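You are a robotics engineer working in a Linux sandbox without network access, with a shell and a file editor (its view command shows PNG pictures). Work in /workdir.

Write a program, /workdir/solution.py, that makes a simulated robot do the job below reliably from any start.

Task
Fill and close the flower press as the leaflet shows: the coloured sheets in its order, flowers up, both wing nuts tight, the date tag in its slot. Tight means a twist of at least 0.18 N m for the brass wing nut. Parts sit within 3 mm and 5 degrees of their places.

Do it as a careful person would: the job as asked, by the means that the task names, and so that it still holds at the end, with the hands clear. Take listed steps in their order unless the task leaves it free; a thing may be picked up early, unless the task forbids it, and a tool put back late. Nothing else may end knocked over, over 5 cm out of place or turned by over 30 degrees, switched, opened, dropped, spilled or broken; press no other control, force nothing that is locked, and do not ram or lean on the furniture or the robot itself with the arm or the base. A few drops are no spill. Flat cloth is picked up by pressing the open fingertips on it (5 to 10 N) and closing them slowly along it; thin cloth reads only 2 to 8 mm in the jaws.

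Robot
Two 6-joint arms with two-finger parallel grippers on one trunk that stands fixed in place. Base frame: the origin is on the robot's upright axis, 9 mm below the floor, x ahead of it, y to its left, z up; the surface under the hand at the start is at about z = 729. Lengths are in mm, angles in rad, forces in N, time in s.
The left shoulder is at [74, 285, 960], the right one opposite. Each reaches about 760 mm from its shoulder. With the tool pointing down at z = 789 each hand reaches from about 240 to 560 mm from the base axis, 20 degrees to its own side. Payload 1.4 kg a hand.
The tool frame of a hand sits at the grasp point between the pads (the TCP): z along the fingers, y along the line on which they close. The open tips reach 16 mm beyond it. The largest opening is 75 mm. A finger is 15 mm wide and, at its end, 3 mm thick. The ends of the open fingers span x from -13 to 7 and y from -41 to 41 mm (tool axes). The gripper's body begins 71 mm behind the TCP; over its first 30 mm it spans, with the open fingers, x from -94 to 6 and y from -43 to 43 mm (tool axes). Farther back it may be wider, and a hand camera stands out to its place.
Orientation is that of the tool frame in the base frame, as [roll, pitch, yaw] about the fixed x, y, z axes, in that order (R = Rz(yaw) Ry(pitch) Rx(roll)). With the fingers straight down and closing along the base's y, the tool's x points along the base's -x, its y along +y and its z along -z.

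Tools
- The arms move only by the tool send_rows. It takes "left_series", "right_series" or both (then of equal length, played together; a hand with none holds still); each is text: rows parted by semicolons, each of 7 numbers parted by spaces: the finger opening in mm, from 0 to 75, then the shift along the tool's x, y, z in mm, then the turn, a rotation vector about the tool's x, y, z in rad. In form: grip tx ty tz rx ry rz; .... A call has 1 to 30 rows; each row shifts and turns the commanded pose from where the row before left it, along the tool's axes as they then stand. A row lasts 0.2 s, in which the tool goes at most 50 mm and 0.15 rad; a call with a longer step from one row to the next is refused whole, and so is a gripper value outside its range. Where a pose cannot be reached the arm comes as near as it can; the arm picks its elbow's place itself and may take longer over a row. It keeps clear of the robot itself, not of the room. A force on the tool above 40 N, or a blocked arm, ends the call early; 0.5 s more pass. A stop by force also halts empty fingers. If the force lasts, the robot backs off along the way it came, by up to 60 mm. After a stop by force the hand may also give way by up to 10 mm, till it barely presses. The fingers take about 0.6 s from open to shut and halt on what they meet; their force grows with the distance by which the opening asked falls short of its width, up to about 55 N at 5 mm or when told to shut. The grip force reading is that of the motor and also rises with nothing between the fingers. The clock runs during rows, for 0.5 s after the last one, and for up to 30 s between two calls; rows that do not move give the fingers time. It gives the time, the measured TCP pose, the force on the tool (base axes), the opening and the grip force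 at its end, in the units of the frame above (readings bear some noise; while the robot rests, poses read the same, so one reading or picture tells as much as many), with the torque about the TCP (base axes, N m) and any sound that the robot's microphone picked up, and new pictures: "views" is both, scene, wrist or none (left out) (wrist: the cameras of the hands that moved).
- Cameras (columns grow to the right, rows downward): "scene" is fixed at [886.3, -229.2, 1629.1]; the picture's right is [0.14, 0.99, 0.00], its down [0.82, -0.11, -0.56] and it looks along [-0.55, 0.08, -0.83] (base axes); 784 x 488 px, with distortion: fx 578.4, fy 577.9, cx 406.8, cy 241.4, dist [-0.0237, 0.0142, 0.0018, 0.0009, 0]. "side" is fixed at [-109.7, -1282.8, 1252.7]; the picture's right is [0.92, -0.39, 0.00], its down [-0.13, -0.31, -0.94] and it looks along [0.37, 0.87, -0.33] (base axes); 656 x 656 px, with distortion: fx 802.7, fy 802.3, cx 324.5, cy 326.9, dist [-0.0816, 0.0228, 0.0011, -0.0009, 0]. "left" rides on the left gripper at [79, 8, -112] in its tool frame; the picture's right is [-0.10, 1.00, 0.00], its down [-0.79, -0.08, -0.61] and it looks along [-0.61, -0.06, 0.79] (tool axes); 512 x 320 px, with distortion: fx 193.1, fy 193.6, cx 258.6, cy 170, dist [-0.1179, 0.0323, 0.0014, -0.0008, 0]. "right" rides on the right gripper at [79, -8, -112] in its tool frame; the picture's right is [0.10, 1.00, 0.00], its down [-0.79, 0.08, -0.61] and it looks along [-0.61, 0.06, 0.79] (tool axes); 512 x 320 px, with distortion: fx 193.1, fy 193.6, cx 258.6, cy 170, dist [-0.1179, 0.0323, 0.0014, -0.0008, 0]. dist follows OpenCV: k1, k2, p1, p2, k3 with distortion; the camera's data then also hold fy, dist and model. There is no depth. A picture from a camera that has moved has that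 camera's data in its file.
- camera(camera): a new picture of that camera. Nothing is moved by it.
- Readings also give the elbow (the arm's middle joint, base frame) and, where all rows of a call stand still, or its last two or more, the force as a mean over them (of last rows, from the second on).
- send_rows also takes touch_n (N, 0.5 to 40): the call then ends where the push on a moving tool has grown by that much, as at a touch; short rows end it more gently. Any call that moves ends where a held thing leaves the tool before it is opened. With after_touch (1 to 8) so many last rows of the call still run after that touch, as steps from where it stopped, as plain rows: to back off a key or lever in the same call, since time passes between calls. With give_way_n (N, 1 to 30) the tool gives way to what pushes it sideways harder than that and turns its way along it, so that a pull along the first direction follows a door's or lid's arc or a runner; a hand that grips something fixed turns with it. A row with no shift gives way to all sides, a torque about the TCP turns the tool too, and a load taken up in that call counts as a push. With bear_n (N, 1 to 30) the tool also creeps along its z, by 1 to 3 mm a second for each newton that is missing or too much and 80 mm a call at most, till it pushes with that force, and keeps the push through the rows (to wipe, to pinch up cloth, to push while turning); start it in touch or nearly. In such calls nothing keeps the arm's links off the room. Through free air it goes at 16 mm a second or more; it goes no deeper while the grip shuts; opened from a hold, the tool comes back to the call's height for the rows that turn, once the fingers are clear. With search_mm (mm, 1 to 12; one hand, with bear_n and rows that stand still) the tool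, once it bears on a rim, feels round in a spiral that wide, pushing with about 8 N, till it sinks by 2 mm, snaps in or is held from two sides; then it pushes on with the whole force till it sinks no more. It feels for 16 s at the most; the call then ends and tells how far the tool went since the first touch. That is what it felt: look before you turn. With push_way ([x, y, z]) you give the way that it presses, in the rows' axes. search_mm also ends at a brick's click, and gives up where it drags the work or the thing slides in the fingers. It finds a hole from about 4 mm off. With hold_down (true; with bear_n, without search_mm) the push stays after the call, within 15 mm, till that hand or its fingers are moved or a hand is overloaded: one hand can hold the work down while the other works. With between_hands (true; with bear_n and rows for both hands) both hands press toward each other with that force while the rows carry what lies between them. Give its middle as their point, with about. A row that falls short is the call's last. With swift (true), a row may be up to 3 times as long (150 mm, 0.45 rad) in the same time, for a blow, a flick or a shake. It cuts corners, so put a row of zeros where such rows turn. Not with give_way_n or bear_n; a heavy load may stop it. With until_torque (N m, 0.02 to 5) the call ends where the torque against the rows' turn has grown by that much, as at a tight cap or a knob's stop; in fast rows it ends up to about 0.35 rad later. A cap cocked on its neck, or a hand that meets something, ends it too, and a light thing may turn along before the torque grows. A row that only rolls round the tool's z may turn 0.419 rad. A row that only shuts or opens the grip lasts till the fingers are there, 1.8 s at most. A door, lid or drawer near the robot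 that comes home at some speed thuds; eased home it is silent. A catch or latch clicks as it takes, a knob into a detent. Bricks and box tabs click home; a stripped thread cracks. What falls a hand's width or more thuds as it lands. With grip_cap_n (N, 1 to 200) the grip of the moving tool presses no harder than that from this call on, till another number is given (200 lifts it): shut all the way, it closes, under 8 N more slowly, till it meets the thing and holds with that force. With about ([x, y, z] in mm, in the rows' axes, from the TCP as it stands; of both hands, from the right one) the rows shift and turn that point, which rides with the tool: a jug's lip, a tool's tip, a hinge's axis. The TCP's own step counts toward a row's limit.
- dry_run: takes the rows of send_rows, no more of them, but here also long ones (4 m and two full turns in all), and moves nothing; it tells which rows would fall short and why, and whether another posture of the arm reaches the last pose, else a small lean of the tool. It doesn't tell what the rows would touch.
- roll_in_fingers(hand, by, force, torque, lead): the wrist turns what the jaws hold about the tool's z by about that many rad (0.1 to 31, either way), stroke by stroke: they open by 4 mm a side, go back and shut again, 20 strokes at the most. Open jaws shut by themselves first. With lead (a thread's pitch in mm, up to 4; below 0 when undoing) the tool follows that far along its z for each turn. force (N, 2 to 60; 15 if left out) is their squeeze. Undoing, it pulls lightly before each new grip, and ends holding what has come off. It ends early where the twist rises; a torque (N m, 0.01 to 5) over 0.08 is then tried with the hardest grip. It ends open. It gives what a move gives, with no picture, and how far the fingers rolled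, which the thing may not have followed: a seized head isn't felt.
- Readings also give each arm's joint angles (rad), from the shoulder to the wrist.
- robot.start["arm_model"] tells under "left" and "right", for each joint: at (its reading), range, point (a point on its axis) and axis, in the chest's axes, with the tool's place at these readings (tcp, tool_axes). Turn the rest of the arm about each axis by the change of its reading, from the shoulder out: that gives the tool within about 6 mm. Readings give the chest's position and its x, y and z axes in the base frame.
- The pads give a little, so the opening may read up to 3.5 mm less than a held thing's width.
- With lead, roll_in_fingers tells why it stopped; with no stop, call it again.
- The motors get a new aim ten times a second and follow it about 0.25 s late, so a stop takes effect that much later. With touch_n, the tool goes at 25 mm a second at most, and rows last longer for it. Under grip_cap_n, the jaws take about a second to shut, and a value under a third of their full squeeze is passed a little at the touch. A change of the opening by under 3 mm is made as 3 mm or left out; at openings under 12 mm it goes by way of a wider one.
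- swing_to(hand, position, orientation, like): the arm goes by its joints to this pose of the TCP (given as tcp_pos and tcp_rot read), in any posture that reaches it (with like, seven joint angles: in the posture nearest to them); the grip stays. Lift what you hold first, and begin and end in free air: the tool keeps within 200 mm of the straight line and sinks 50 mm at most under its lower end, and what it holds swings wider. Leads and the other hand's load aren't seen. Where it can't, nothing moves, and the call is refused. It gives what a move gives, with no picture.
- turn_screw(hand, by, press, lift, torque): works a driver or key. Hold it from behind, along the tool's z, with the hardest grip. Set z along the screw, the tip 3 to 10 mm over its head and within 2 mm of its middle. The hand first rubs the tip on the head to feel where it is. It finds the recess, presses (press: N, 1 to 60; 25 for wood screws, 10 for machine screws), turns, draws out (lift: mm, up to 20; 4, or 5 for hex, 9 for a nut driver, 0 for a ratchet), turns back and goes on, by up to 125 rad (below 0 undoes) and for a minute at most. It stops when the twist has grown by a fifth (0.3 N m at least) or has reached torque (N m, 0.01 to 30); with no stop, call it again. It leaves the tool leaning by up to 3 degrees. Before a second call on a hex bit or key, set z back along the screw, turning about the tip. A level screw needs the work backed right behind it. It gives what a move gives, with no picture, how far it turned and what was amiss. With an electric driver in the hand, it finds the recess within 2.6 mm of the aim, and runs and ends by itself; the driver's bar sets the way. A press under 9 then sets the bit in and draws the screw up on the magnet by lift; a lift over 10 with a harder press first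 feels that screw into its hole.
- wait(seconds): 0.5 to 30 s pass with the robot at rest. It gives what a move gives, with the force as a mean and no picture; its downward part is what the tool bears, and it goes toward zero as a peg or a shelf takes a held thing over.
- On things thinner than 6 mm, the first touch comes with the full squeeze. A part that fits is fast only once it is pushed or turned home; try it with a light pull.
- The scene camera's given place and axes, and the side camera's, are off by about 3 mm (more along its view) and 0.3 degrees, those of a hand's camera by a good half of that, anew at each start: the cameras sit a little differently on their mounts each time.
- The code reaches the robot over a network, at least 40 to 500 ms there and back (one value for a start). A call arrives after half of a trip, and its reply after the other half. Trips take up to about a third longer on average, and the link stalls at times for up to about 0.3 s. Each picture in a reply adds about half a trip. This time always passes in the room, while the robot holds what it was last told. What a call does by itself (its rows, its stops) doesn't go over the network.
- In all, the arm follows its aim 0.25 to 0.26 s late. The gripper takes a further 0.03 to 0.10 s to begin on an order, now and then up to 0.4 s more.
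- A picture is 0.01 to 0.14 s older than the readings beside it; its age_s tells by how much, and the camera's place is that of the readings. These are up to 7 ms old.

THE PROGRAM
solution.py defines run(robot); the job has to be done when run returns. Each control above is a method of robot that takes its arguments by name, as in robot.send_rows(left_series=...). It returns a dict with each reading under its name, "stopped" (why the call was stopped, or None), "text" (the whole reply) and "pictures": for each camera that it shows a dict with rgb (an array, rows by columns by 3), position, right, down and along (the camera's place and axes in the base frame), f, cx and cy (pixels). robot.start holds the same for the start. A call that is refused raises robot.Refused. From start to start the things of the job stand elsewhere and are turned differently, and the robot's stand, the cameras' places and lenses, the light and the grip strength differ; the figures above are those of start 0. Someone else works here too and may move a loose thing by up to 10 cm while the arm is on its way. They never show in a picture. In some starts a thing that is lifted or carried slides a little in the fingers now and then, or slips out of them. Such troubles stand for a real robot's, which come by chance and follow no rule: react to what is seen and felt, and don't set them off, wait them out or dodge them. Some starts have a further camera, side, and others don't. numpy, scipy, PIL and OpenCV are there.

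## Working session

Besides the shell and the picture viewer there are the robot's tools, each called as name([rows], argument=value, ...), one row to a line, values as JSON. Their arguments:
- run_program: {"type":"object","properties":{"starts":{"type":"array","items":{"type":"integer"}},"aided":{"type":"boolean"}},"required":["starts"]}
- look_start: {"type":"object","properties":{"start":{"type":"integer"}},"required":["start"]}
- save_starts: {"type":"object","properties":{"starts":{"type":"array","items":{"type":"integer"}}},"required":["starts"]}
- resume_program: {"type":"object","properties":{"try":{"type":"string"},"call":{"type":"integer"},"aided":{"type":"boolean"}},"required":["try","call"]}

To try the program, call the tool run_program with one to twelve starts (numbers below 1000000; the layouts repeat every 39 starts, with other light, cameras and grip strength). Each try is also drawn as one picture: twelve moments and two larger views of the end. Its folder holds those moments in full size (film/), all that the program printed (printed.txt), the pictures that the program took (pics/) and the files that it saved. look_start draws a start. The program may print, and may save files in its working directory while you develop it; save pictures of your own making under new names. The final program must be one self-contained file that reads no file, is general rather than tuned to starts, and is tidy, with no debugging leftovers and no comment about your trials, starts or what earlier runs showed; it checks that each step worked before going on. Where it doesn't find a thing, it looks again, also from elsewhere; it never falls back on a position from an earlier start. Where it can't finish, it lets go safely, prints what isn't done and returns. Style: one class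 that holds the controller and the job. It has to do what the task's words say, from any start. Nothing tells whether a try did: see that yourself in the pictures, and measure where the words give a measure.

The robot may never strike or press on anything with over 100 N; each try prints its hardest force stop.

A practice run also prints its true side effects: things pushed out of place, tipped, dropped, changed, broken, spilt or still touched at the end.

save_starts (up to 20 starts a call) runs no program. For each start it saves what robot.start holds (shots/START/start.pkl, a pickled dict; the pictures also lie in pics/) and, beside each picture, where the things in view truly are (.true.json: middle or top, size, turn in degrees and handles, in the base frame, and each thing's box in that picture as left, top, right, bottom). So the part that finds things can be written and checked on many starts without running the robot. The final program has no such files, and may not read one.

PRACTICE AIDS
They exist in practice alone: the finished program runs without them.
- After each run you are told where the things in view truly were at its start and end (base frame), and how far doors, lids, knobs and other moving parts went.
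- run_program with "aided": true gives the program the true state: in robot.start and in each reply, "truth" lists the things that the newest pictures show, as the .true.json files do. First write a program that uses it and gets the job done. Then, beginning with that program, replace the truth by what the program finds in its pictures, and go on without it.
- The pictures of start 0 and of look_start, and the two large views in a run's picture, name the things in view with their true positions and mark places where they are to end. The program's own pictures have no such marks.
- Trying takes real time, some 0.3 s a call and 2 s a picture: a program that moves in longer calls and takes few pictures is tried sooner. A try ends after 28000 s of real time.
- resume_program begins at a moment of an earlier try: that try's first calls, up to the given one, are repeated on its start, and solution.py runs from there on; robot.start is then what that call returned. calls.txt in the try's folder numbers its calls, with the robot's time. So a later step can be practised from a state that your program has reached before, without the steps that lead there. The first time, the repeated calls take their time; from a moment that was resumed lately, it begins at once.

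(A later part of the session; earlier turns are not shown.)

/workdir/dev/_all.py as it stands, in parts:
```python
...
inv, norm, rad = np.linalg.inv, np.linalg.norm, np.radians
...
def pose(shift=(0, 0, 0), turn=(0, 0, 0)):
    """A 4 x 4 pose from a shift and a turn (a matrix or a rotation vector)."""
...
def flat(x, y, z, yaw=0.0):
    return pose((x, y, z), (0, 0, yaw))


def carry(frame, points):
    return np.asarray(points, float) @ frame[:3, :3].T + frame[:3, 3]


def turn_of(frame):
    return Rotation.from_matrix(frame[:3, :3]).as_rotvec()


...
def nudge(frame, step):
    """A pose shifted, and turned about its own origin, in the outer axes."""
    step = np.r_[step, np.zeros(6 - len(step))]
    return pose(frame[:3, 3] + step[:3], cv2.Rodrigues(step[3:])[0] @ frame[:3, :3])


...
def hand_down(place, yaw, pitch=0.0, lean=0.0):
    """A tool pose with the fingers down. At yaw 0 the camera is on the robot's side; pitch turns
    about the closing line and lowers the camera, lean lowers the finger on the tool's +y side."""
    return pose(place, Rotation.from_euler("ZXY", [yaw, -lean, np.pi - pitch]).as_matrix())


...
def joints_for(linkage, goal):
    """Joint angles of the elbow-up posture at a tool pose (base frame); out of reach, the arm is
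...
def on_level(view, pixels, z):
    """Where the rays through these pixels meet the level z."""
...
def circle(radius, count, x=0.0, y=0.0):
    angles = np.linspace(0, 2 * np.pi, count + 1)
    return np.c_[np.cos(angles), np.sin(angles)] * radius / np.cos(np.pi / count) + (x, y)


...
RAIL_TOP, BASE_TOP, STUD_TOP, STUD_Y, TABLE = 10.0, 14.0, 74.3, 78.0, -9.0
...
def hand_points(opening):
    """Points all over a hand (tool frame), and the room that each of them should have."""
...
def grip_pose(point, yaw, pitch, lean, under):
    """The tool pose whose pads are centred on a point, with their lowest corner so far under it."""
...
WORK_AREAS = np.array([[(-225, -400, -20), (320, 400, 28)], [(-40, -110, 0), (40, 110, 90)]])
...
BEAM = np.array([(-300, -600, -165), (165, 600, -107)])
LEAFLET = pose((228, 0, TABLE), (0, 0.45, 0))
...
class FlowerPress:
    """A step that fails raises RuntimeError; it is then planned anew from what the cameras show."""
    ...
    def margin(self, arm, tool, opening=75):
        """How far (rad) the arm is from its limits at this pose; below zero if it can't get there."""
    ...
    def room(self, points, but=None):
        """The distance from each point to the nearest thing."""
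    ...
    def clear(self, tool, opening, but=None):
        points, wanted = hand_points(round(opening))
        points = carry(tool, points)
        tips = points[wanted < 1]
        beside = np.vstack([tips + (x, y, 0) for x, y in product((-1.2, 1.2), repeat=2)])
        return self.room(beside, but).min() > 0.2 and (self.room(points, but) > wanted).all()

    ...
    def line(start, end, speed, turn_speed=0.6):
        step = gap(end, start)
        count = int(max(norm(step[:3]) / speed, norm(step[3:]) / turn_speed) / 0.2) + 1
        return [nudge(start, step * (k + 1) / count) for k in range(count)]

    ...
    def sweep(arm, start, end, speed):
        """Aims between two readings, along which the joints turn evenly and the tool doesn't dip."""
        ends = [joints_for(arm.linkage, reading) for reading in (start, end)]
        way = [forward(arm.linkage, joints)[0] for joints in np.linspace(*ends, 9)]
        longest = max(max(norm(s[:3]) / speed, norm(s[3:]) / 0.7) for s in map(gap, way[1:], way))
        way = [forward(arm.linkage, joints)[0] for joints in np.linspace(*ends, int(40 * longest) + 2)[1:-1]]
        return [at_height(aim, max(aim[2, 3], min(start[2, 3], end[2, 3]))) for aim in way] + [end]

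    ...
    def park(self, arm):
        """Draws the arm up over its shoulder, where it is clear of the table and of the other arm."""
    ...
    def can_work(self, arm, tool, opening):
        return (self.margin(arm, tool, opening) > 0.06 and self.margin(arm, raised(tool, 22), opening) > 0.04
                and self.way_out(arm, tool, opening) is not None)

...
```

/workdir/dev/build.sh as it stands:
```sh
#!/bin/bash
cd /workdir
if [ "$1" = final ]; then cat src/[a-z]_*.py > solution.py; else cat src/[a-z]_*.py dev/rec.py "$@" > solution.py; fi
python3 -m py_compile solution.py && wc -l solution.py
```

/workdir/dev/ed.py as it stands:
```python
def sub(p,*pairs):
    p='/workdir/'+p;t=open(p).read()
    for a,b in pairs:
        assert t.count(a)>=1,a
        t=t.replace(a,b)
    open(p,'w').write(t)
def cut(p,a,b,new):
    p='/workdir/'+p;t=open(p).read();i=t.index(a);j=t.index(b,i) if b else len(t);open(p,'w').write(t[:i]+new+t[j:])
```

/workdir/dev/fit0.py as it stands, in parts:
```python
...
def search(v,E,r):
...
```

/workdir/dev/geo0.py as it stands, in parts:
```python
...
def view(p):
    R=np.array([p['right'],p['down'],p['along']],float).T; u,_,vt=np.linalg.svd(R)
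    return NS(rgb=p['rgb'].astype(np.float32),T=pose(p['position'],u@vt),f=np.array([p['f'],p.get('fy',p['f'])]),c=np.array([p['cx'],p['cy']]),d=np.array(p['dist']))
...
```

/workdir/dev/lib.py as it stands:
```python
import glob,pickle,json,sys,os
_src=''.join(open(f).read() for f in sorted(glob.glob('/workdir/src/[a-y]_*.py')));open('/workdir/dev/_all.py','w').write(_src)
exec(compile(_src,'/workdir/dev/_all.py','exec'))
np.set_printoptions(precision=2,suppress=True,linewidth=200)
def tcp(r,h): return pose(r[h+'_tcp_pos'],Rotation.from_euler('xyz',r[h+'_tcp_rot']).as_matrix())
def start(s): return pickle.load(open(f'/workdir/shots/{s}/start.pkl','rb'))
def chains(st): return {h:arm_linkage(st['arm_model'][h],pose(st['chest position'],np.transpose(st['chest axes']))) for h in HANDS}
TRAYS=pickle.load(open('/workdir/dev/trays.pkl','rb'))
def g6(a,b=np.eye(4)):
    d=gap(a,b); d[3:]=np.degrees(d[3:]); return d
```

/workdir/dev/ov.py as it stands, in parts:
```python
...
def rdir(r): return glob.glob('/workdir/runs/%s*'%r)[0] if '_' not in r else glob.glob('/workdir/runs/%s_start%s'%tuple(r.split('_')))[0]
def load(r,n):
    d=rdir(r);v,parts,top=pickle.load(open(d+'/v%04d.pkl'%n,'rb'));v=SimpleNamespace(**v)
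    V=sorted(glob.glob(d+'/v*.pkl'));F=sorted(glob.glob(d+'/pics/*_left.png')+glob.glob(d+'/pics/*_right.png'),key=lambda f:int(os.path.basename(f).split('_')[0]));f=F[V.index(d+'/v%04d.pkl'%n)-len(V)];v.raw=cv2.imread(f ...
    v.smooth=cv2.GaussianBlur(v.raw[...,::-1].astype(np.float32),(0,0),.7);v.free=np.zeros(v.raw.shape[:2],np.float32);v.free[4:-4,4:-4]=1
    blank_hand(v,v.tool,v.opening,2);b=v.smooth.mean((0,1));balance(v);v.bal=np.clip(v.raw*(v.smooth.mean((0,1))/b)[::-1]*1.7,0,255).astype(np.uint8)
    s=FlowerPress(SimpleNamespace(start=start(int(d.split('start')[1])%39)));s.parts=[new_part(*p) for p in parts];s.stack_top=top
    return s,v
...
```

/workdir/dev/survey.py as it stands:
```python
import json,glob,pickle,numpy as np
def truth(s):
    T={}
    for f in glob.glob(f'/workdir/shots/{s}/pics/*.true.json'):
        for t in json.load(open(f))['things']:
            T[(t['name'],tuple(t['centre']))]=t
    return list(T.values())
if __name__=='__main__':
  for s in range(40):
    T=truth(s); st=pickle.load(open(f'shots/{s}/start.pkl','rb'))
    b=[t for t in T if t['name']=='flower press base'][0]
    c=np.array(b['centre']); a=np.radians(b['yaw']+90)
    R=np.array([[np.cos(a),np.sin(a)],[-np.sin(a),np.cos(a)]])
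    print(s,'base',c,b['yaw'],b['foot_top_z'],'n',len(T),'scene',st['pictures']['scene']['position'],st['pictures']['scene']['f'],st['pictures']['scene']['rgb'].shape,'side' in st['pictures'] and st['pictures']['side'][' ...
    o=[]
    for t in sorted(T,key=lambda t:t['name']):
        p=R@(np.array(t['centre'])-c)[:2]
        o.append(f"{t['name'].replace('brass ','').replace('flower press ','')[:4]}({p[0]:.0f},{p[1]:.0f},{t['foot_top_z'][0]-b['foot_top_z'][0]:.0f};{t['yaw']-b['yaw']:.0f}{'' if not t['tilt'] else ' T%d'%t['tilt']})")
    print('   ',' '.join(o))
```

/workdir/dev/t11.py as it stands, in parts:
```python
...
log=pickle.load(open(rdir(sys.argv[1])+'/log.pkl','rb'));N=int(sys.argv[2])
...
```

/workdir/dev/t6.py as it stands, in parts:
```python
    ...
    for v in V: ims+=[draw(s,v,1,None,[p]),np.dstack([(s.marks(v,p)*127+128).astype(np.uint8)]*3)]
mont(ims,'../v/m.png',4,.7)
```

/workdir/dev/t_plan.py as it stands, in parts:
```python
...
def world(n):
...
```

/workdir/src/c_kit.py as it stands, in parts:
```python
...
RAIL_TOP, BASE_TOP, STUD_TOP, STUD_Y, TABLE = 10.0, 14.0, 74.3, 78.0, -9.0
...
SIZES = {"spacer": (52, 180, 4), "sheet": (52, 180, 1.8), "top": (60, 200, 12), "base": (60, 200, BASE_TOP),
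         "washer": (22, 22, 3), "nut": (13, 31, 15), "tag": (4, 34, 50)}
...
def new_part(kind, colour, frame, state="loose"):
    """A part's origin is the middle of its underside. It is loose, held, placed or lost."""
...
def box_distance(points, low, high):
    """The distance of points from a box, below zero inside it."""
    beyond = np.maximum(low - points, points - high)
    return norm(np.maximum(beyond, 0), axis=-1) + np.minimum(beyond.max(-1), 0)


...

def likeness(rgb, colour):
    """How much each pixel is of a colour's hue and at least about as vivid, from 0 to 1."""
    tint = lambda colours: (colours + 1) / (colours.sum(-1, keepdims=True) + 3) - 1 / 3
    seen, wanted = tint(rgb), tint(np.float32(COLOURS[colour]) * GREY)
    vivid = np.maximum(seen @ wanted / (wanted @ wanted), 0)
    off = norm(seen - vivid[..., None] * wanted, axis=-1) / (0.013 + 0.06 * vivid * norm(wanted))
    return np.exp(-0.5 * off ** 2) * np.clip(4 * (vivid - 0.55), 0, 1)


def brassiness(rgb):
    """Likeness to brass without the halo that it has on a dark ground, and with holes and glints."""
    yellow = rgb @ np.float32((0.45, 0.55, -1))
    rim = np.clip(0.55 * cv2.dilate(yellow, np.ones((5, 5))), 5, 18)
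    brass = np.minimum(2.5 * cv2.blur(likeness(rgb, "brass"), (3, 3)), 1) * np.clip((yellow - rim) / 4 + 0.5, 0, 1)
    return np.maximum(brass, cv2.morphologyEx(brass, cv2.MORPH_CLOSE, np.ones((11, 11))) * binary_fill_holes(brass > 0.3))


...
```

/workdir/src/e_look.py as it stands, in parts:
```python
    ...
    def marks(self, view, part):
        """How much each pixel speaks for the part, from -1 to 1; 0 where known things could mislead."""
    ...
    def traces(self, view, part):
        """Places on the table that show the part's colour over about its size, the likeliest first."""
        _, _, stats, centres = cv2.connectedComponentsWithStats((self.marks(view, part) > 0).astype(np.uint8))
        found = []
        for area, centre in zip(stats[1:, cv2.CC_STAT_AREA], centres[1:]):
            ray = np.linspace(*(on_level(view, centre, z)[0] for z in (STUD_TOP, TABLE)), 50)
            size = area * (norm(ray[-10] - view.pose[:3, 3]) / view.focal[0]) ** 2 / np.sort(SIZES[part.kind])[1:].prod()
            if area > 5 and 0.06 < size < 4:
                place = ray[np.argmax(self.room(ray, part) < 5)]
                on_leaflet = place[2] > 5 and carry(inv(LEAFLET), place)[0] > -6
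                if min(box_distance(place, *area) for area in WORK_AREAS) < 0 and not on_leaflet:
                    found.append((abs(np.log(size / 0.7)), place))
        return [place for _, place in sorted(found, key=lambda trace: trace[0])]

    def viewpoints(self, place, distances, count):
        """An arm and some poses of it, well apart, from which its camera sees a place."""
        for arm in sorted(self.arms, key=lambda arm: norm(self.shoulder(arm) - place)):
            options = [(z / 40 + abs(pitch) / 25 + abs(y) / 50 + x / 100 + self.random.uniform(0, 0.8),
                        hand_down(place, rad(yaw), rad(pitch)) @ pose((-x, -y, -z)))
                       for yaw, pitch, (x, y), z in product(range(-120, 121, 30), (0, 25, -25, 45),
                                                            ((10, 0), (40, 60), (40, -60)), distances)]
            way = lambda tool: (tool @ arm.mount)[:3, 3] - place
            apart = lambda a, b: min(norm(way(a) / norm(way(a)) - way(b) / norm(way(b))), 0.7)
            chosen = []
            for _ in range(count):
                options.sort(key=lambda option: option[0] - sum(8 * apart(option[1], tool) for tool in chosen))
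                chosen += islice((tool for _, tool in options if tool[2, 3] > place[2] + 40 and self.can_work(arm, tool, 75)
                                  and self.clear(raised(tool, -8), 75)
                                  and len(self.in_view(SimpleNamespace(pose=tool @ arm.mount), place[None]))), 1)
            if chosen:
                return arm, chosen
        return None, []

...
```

View /workdir/v/m.png

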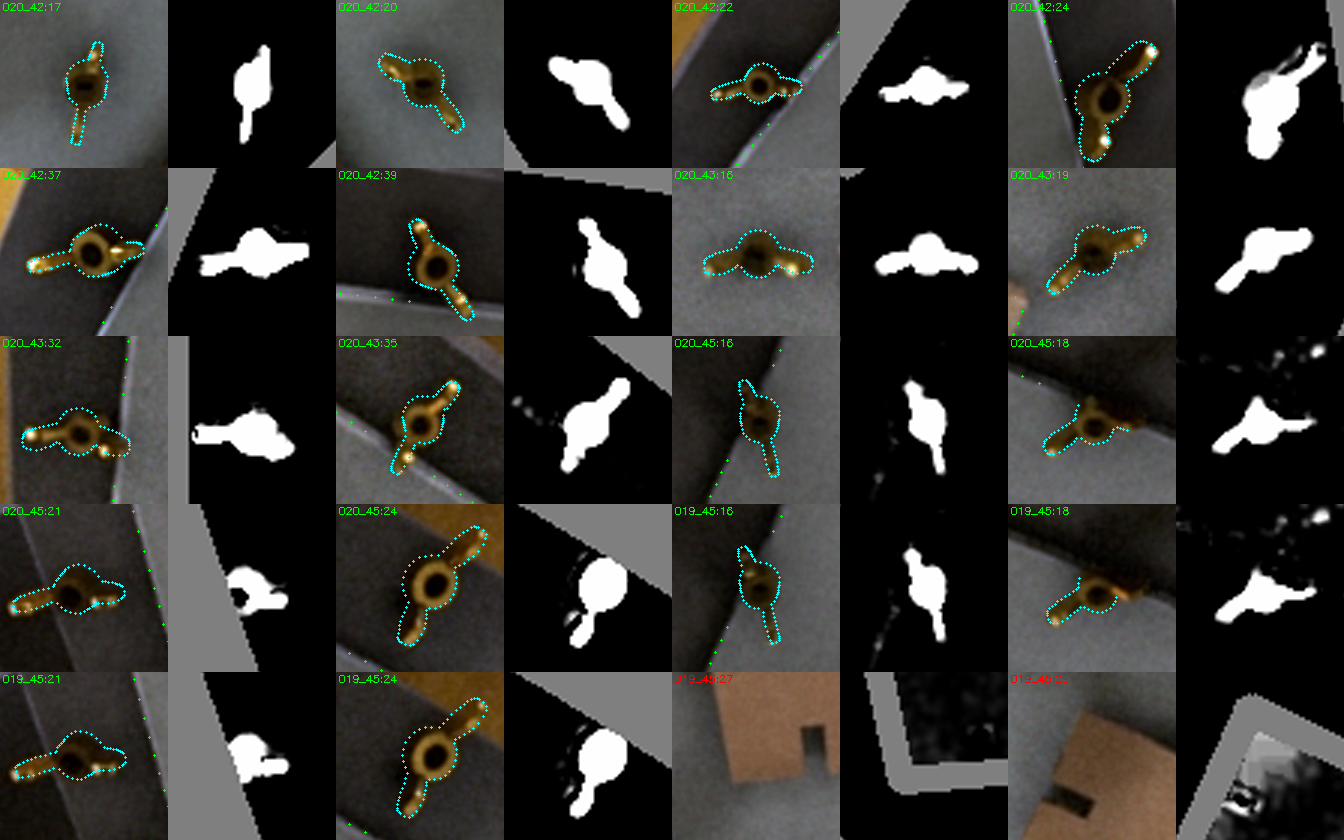

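```bash
cd /workdir/dev && cat > t9.py <<'E'
from ov import *
from survey import truth
R=[]
for r in sys.argv[1:]:
    N=[int(f[-8:-4]) for f in sorted(glob.glob(rdir(r)+'/v*.pkl'))][:9];k=int(r.split('_')[1])%39
    T=[carry(inv(TRAYS[k]),t['centre']) for t in truth(k) if 'nut' in t['name']];o=''
    for n in N:
        s,v=load(r,n);s.tray=TRAYS[k];s.parts=[p for p in s.parts if p.kind!='nut'];p=new_part('nut','brass',np.eye(4),'lost')
        o+=' '+(''.join('+' if min(norm((t-x)[:2]) for x in T)<20 else 'x' for t in s.traces(v,p)) or '.')
    print(r,o)
E
L="021_43 021_40 021_45 021_47 021_48 021_72 020_42 019_46 016_39"; python3 t9.py $L
cat > /tmp/e.py <<'E'
from ed import *
sub('src/c_kit.py',('''np.minimum(2.5 * cv2.blur(likeness(rgb, "brass"), (3, 3)), 1) *''','''cv2.dilate(likeness(rgb, "brass"), np.ones((3, 3))) *'''))
cut('src/e_look.py','''        _, _, stats, centres =''','''    def viewpoints''','''        count, labels, stats, centres = cv2.connectedComponentsWithStats((self.marks(view, part) > 0).astype(np.uint8))
        pure = likeness(view.smooth, part.colour, 0.85 if part.colour == "brass" else 0.55) > 0.7
        found = []
        for area, centre, core in list(zip(stats[:, cv2.CC_STAT_AREA], centres, np.bincount(labels[pure], minlength=count)))[1:]:
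            if area < 6 or core < 0.1 * area:
                continue
            ray = np.linspace(*(on_level(view, centre, z)[0] for z in (STUD_TOP, TABLE)), 50)
            size = area * (norm(ray[-10] - view.pose[:3, 3]) / view.focal[0]) ** 2 / np.sort(SIZES[part.kind])[1:].prod()
            place = ray[np.argmax(self.room(ray, part) < 5)]
            on_leaflet = place[2] > 5 and carry(inv(LEAFLET), place)[0] > -6
            if 0.08 < size < 4 and min(box_distance(place, *area) for area in WORK_AREAS) < 0 and not on_leaflet:
                found.append((abs(np.log(size / 0.7)) - 3 * core / area, place))
        return [place for _, place in sorted(found, key=lambda trace: trace[0])]

''')
sub('src/c_kit.py',("def likeness(rgb, colour):","def likeness(rgb, colour, least=0.55):"),("(vivid - 0.55)","(vivid - least)"))
E
PYTHONPATH=. python3 /tmp/e.py;  python3 t9.py $L
```

```text
021_43  +xx+ xx +xxxxxx +xxx xx x+x+xxxxxx xx+xxxxxxxx +xxx x+xxx
021_40  x+x+xxx x ++xxxxxxx +xx+x x x++xxxx + +++ xxxxxxxxxx
021_45  xx x ++x +xxxxxxx x +x xx+xxx +xx ++xxx
021_47  ++ . xx x+x+x +x ++x +xxx +xx +
021_48  +x . ++x x+ . +x +x ++ +
021_72  +x +x x x+x +x xxxxx xxxxxxxx + +
020_42  ++xx . +x ++xx . ++ ++x ++x +
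019_46  ++x . ++ ++x x ++x ++ +x +x
016_39  ++xx xx ++xxx ++x . ++ ++xx x++x +xxx
021_43  + . +x + x ++ + + +
021_40  ++ . ++ ++ . ++ + +++ .
021_45  . . ++ + . + + + ++
021_47  ++ . x ++ + ++ + + +
021_48  + . + + . + + ++ +
021_72  + + . . + . . + +
020_42  ++ . + ++ . ++ ++ ++ +
019_46  ++ . + ++ . ++ ++ + +
016_39  ++ . ++ ++ . ++ ++ ++ +
```

```bash
cd /workdir/dev && cat > t18.py <<'E'
from t_plan import *
def late(n):
    s=world(n);z=BASE_TOP
    for p in s.parts:
        if p.kind in('spacer','sheet'): p.pose,p.state=flat(0,0,z),'placed';z+=p.high[2]
    for p in s.parts:
        if p.kind=='top': p.pose,p.state=flat(0,0,z),'placed'
        if p.kind=='washer': p.pose,p.state=flat(0,78*np.sign(p.pose[1,3]),z+12),'placed'
    s.stack_top=z+12
    return s
if __name__=='__main__':
  for n,pt in ((30,(-160,-128,9)),(12,(-170,-71,9)),(12,(-163,113,9)),(6,(-202,166,0)),(17,(-171,58,9)),(3,(-188,-41,4)),(34,(-198,74,-3)),(8,(-194,-71,-3)),(9,(-192,142,-3)),(38,(-196,208,-3)),(33,(223,207,-3))):
    s=late(n);s.parts=[p for p in s.parts if p.kind!='nut'];o=[]
    for yaw in range(-180,180,20):
        for pitch,lean in sorted(product(range(-32,60,8),range(-56,57,8)),key=lambda a:abs(a[0])*.3+abs(a[1])):
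            T=grip_pose(pt,rad(yaw),rad(pitch),rad(lean),2);a=[a for a in s.arms if s.margin(a,T,20)>.06 and s.clear(T,8) and s.can_work(a,T,20)]
            if a: o.append('%s%d:%d/%d'%(a[0].name[0],yaw,pitch,lean));break
    print(n,pt,' '.join(o))
E
time python3 t18.py
```

```text
30 (-160, -128, 9) l-120:48/24 r-100:8/32 r-80:0/24 r-60:-24/16 r-40:-32/0 r-20:-16/0 r0:0/0 r20:-8/0 l40:-24/0 r60:-16/-16 r80:0/-24 r100:8/-24 r120:32/-24 r140:32/-32
12 (-170, -71, 9) l-120:48/8 l-100:16/16 l-80:0/16 r-60:-32/0 l-40:-8/0 l-20:0/0 l0:0/0 l20:-8/0 l40:-8/-8 r60:0/-16 r80:0/-16 r100:24/-16 r120:40/-16 r140:48/-8
12 (-163, 113, 9) l-160:40/24 l-140:40/16 l-120:48/8 l-100:24/16 l-80:-8/16 l-60:-8/16 l-40:-16/0 l-20:0/0 l0:0/0 l20:-8/0 l40:-16/0 l60:-24/-8 l80:-24/-16 r100:24/-16 r120:40/-16
6 (-202, 166, 0) l-160:40/24 l-140:40/24 l-120:40/16 l-100:16/16 l-80:-8/16 l-60:-32/0 l-40:-16/0 l-20:-16/0 l0:-16/0 l20:-16/0 l40:-24/0 l60:-32/-8 l80:-16/-16 r100:32/-16 r120:32/-24
17 (-171, 58, 9) l-140:48/8 l-120:48/8 l-100:0/16 l-80:-16/8 l-60:0/32 l-40:-8/0 l-20:-8/0 l0:-8/0 l20:-8/0 l40:-16/0 l60:-32/0 r80:0/-16 r100:48/-8 r120:48/-8
3 (-188, -41, 4) l-160:32/8 l-140:40/0 l-120:40/0 l-100:0/8 l-80:-8/0 l-60:0/0 l-40:0/0 l-20:0/0 l0:0/0 l20:0/0 l40:0/0 r60:0/0 r80:-16/0 r100:40/0 r120:40/0 r140:40/0
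34 (-198, 74, -3) l-160:32/8 l-140:40/0 l-120:40/0 l-100:0/0 l-80:0/0 l-60:-16/-8 l-20:-16/16 l0:-16/0 l20:-16/0 l40:-16/0 l60:-8/0 r80:0/0 r100:32/0 r120:40/0 r140:32/-8 r160:32/0
8 (-194, -71, -3) l-180:24/0 l-160:32/0 l-140:32/0 l-120:32/0 l-100:0/0 l-80:0/0 r-60:-16/0 r-40:-16/0 r-20:-16/0 l0:-16/0 r60:-8/0 r80:0/0 r100:16/0 r120:32/0 r140:24/-8 r160:16/-32
9 (-192, 142, -3) l-160:16/24 l-140:24/8 l-120:32/0 l-100:0/0 l-80:0/0 l-60:0/0 l-40:-16/-8 l-20:-8/0 l0:-8/0 l20:-8/0 l40:-16/8 l60:-8/0 l80:0/0 r100:0/0 r120:24/0 r140:32/0 r160:32/0
38 (-196, 208, -3) r-180:16/16 l-160:8/32 l-140:16/8 l-120:16/0 l-100:0/0 l-80:0/0 l-60:0/0 l-40:-8/0 l-20:-16/0 l0:-8/0 l20:-16/0 l40:-8/0 l60:0/0 l80:0/0 l100:-8/0 r120:24/0 r140:32/0 r160:24/8
33 (223, 207, -3) l-120:-24/-24 l-100:-8/-24 l-80:16/-16 l-60:40/-8 l-40:40/-16 l-20:40/-16 l0:40/0 l20:40/16 l40:40/16 l60:32/16 l80:8/16 l100:-8/16
real	0m19.923s
user	0m19.997s
sys	0m0.060s
```

```bash
cd /workdir/dev && grep -l dry_run *.py; cat t11.py; python3 - <<'E'
import pickle,glob
L=pickle.load(open('/workdir/runs/021_start72/log.pkl','rb'));print(L[24][2]['text'][:700])
for f in sorted(glob.glob('/workdir/runs/*/log.pkl')):
    L=pickle.load(open(f,'rb'));D=[l for l in L if l[0]=='dry_run']
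    if D: print(f,len(D));T=D
for d in T[:200:70]: print(d[2]['text'][:500] if isinstance(d[2],dict) else d[2])
E
```

```text
exp7.py
exp9.py
from lib import *
from ov import rdir
log=pickle.load(open(rdir(sys.argv[1])+'/log.pkl','rb'));N=int(sys.argv[2])
st=log[0][2];L=chains(st);aim={h:tcp(st,h) for h in HANDS}
for i,(n,kw,r) in enumerate(log[:N+1]):
    for h in HANDS:
        if h+'_series' in kw:
            for k,row in enumerate(kw[h+'_series'].split(';')):
                v=np.array(row.split(),float);aim[h]=aim[h]@pose(v[1:4],v[4:])
                if i==N: print(k+1,aim[h][:3,3].round(),joints_for(L[h],aim[h]))
            if i>=N-1: print('end',i,g6(tcp(r,h),aim[h]))
            if r['stopped'] or 'out of reach' in r['text']: aim[h]=tcp(r,h)
print(L['left'].limits.T)
t: 76.0
left_tcp_pos: [251.3, 292.3, 1236.1]
left_tcp_rot: [3.138, 0.925, 3.082]
left_contact_force: [-0.9, 1.8, -0.8]
left_torque: [-0.02, -0.05, -0.07]
left_opening: 74.9
left_grasp_force: 0.1
left_joint angles: [0.026, -0.464, 0.0, 1.218, 1.463, 1.55, -0.019]
left_elbow: [-38.0, 303.0, 1195.9]
right_tcp_pos: [221.9, -305.7, 845.0]
right_tcp_rot: [-3.142, -0.016, -3.017]
right_contact_force: [1.1, -0.2, -0.6]
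right_torque: [-0.02, 0.0, 0.01]
right_opening: 74.9
right_grasp_force: 0.1
right_joint angles: [0.0, -0.08, 0.0, 2.473, 0.766, 1.573, -0.124]
right_elbow: [59.0, -300.1, 1223.1]
right hand out of reach, approached as far as the arm can: row 17 (row 17: the arm would meet the robot's 
/workdir/runs/010_start9/log.pkl 8
/workdir/runs/011_start9/log.pkl 10
/workdir/runs/013_start23/log.pkl 110
right hand would fall short: row 2 (row 2: the arm would meet the robot's body; short by 92.0 mm and 0.0 rad; no clear posture reaches the last pose from here)
right hand would fall short: row 2 (row 2: the arm would meet the robot's body; short by 131.0 mm and 0.0 rad; no clear posture reaches the last pose from here)
```

View /workdir/start0/pics/000_side.png

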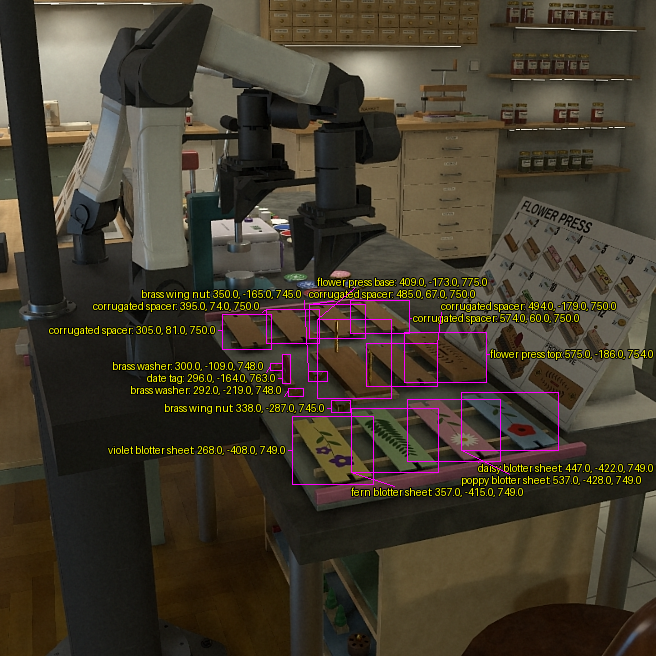

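```bash
cd /workdir && cat > dev/exp10.py <<'E'

def experiment(robot):
    s = FlowerPress(robot); rng = np.random.default_rng(0); out = []
    for a in s.arms: s.park(a)
    t0 = time.time()
    while len(out) < 1500 and time.time() - t0 < 420:
        a = s.arms[len(out) % 2]
        T = hand_down((rng.uniform(160, 310), rng.uniform(-420, 420), rng.choice([rng.uniform(725, 775), rng.uniform(725, 900)])), rng.uniform(-2.6, 2.6), rad(rng.choice([0, rng.uniform(-34, 50)])), rad(rng.choice([0, rng.uniform(-30, 30)])))
        q = joints_for(a.linkage, T); lo, hi = a.linkage.limits.T
        if min((q - lo).min(), (hi - q).min(), (q[2] - .45) / 3) < .03: continue
        P = carry(T, hand_points(30)[0]); d = box_distance(carry(inv(s.chest), P), *BEAM).min(); e = min(norm((P - b.linkage.points[0])[:, :2], axis=1).min() for b in s.arms)
        if d < -12 or (d > 30 and e > 130): continue
        aims = s.sweep(a, a.aim, nudge(T, (90, 0, 40)), 900)[::-1][::3][::-1][-20:] + [T]; rows = []; cur = a.aim
        for g in aims:
            st = inv(cur) @ g; cur = g; rows.append(' '.join('%.4f' % v for v in (75, *st[:3, 3], *turn_of(st))))
        try: r = robot.dry_run(**{a.name + '_series': '; '.join(rows)})
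        except robot.Refused as e: continue
        out.append((a.name, T, len(rows), r['text']))
    pickle.dump((out, [(a.name, a.joints) for a in s.arms]), open('dry.pkl', 'wb')); print(len(out))
E
dev/build.sh dev/exp10.py
```

```text
1664 solution.py
```

run_program(starts=[0])

```text
start 0: the program ran to its end; ended at 194 s after 1502 calls; force stops 0; side effects: none; picture: runs/022_start0/film.png
truly, at the start (base frame, mm): corrugated spacer middle [305.0, 81.0, 750.0], turned -94.0 degrees; daisy blotter sheet middle [447.0, -422.0, 749.0], turned -94.0 degrees; corrugated spacer middle [395.0, 74.0, 750.0], turned -94.0 degrees; violet blotter sheet middle [268.0, -408.0, 749.0], turned -94.0 degrees; corrugated spacer middle [485.0, 67.0, 750.0], turned -94.0 degrees; poppy blotter sheet middle [537.0, -428.0, 749.0], turned -94.0 degrees; corrugated spacer middle [574.0, 60.0, 750.0], turned -94.0 degrees; fern blotter sheet middle [357.0, -415.0, 749.0], turned -94.0 degrees; corrugated spacer middle [494.0, -179.0, 750.0], turned -94.0 degrees; flower press top middle [575.0, -186.0, 754.0], turned -94.0 degrees; brass washer middle [300.0, -109.0, 748.0], turned -94.0 degrees; brass washer middle [292.0, -219.0, 748.0], turned -94.0 degrees; date tag middle [296.0, -164.0, 763.0], turned -94.0 degrees; brass wing nut middle [338.0, -287.0, 745.0], turned -44.0 degrees; brass wing nut middle [350.0, -165.0, 745.0], turned -20.0 degrees; flower press base middle [409.0, -173.0, 775.0], turned -94.0 degrees
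truly, at the end (base frame, mm): corrugated spacer middle [305.0, 81.0, 750.0], turned -94.0 degrees; daisy blotter sheet middle [447.0, -422.0, 749.0], turned -94.0 degrees; corrugated spacer middle [395.0, 74.0, 750.0], turned -94.0 degrees; violet blotter sheet middle [268.0, -408.0, 749.0], turned -94.0 degrees; corrugated spacer middle [485.0, 67.0, 750.0], turned -94.0 degrees; poppy blotter sheet middle [537.0, -428.0, 749.0], turned -94.0 degrees; corrugated spacer middle [574.0, 60.0, 750.0], turned -94.0 degrees; fern blotter sheet middle [357.0, -415.0, 749.0], turned -94.0 degrees; corrugated spacer middle [494.0, -179.0, 750.0], turned -94.0 degrees; flower press top middle [575.0, -186.0, 754.0], turned -94.0 degrees; brass washer middle [300.0, -109.0, 748.0], turned -94.0 degrees; brass washer middle [292.0, -219.0, 748.0], turned -94.0 degrees; date tag middle [296.0, -164.0, 763.0], turned -94.0 degrees; brass wing nut middle [338.0, -287.0, 745.0], turned -44.0 degrees; brass wing nut middle [350.0, -165.0, 745.0], turned -20.0 degrees; badge press lever middle [373.0, 376.0, 1076.0], turned to -0.0 degrees (shut 0.0, open 70.0)
truly, parts that move: badge press lever turns from 0 (shut) to 70 (open) degrees: -0 at the start, -0 to -0 on the way, -0 at the end
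1500
calls 1502 real 228 s, of it robot 217 s
```

```bash
cd /workdir/dev && cat > t19.py <<'E'
from lib import *
import re,collections
D,J=pickle.load(open('../runs/022_start0/dry.pkl','rb'));s=FlowerPress(SimpleNamespace(start=start(0)))
R=[];C=collections.Counter()
for h,T,n,t in D:
    m=re.search(r'fall short: rows? ([^(]*)\(',t);rows=[int(x) for x in re.findall(r'\d+',m.group(1))] if m else []
    C[re.sub(r'[\d.]+(, )?','',t.replace('left','X').replace('right','X'))[:190]]+=1
    R.append((h,T,n in rows,n-1 in rows,t))
if __name__=='__main__':
    for k,v in C.most_common(12): print(v,k)
    im=np.full((700,1000,3),255,np.uint8)
    for h,T,bad,pb,t in R:
        if pb and bad: continue
        P=carry(T,hand_points(75)[0]);d=box_distance(carry(inv(s.chest),P),*BEAM).min();e=min(norm((P-b.linkage.points[0])[:,:2],axis=1).min() for b in s.arms)
        cv2.circle(im,(int(e*3),int(600-d*7)),3,(0,0,255) if bad else (0,160,0),-1 if (T[1,3]>0)==(h=='left') else 1)
    for d in range(-10,80,10): cv2.line(im,(0,600-d*7),(1000,600-d*7),(200,200,200));cv2.putText(im,str(d),(0,600-d*7),0,.4,0)
    for e in range(0,320,20): cv2.line(im,(e*3,0),(e*3,700),(200,200,200));cv2.putText(im,str(e),(e*3,695),0,.4,0)
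    cv2.imwrite('../v/m.png',im)
E
python3 t19.py
```

```text
850 every row is in reach
258 X hand would fall short: row  (row : the arm would meet the robot's body; short by  mm and  rad; no clear posture reaches the last pose from here; it does with the tool turned by [-] rad abo
115 X hand would fall short: row  (row : the arm would meet the robot's body; short by  mm and  rad; no clear posture reaches the last pose from here)
91 X hand would fall short: row  (row : the arm would meet the robot's body; short by  mm and  rad; no clear posture reaches the last pose from here; it does with the tool turned by [--] rad ab
64 X hand would fall short: row  (row : the arm would meet the robot's body; short by  mm and  rad; no clear posture reaches the last pose from here; it does with the tool turned by [] rad abou
48 X hand would fall short: row  (row : joint  at its end ( is at the shoulder); short by  mm and  rad; another posture of the arm reaches the last pose)
17 X hand would fall short: row  (row : joint  at its end ( is at the shoulder); short by  mm and  rad; no clear posture reaches the last pose from here; it does with the tool turned by [-] rad
15 X hand would fall short: row  (row : joint  at its end ( is at the shoulder); short by  mm and  rad; no clear posture reaches the last pose from here)
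12 X hand would fall short: row  (row : the arm can't take that pose from this posture; short by  mm and  rad; another posture of the arm reaches the last pose)
7 X hand would fall short: row  (row : the arm would meet the robot's body; short by  mm and  rad; another posture of the arm reaches the last pose)
6 X hand would fall short: row  (row : the arm can't take that pose from this posture; short by  mm and  rad; no clear posture reaches the last pose from here; it does with the tool turned by 
5 X hand would fall short: row  (row : the arm would meet the robot's body; short by  mm and  rad; no clear posture reaches the last pose from here; it does with the tool turned by [---] rad a
```

View /workdir/v/m.png

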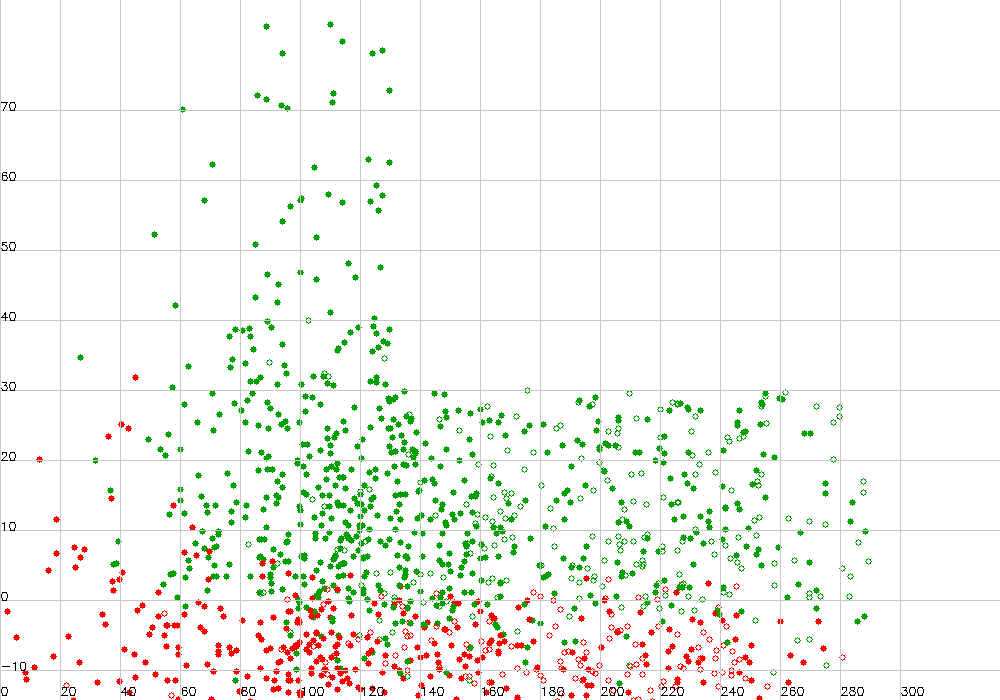

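```bash
cd /workdir/dev && cat > /tmp/t.py <<'E'
from t19 import *
print(s.arms[0].linkage.points[0],s.chest[:3,3])
X=[(carry(inv(s.chest)@T,hand_points(75)[0]),bad) for h,T,bad,pb,t in R if not(pb and bad) and(not bad or 'body' in t)]
X=[(P,b) for P,b in X if box_distance(P,*BEAM).min()>4]
for r,f,h in product((44,50),(50,62),(8,14)):
    o=[]
    for P,b in X:
        Q=np.c_[P[:,0]-74,abs(P[:,1])-285,P[:,2]+107]
        o.append((min((norm(Q[:,:2],axis=1)-r).min(),box_distance(Q,np.array((-f,-f,0)),np.array((f,f,h))).min())>4,b))
    print(r,f,h,'missed',sum(a and b for a,b in o),'lost',sum(not a and not b for a,b in o))
for h,T,bad,pb,t in R:
    if bad and not pb and 'body' not in t: print(joints_for(s.arms[h=='right'].linkage,T),t[38:130])
E
PYTHONPATH=. python3 /tmp/t.py | head -24
```

```text
Traceback (most recent call last):
  File "/tmp/t.py", line 1, in <module>
    from t19 import *
  File "/workdir/dev/t19.py", line 1, in <module>
    from lib import *
  File "/workdir/dev/lib.py", line 3, in <module>
    exec(compile(_src,'/workdir/dev/_all.py','exec'))
    ~~~~^^^^^^^^^^^^^^^^^^^^^^^^^^^^^^^^^^^^^^^^^^^^^
  File "/workdir/dev/_all.py", line 12, in <module>
    import cv2
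ModuleNotFoundError: No module named 'cv2'
```

```bash
cd /workdir/dev && cp /tmp/t.py t20.py && python3 t20.py | head -24
```

```text
[ 60.06 299.99 919.  ] [ -0.    0.  959.9]
44 50 8 missed 4 lost 23
44 50 14 missed 4 lost 24
44 62 8 missed 2 lost 26
44 62 14 missed 2 lost 32
50 50 8 missed 4 lost 33
50 50 14 missed 4 lost 34
50 62 8 missed 2 lost 36
50 62 14 missed 2 lost 40
[1.3  0.69 1.5  0.52 1.82 1.95]  5: the arm would meet the other arm; short by 12.0 mm and 0.0 rad; no clear posture reaches
[1.31 0.87 1.18 0.69 1.65 1.75] w 5: the arm would meet the other arm; short by 36.0 mm and 0.0 rad; no clear posture reache
```

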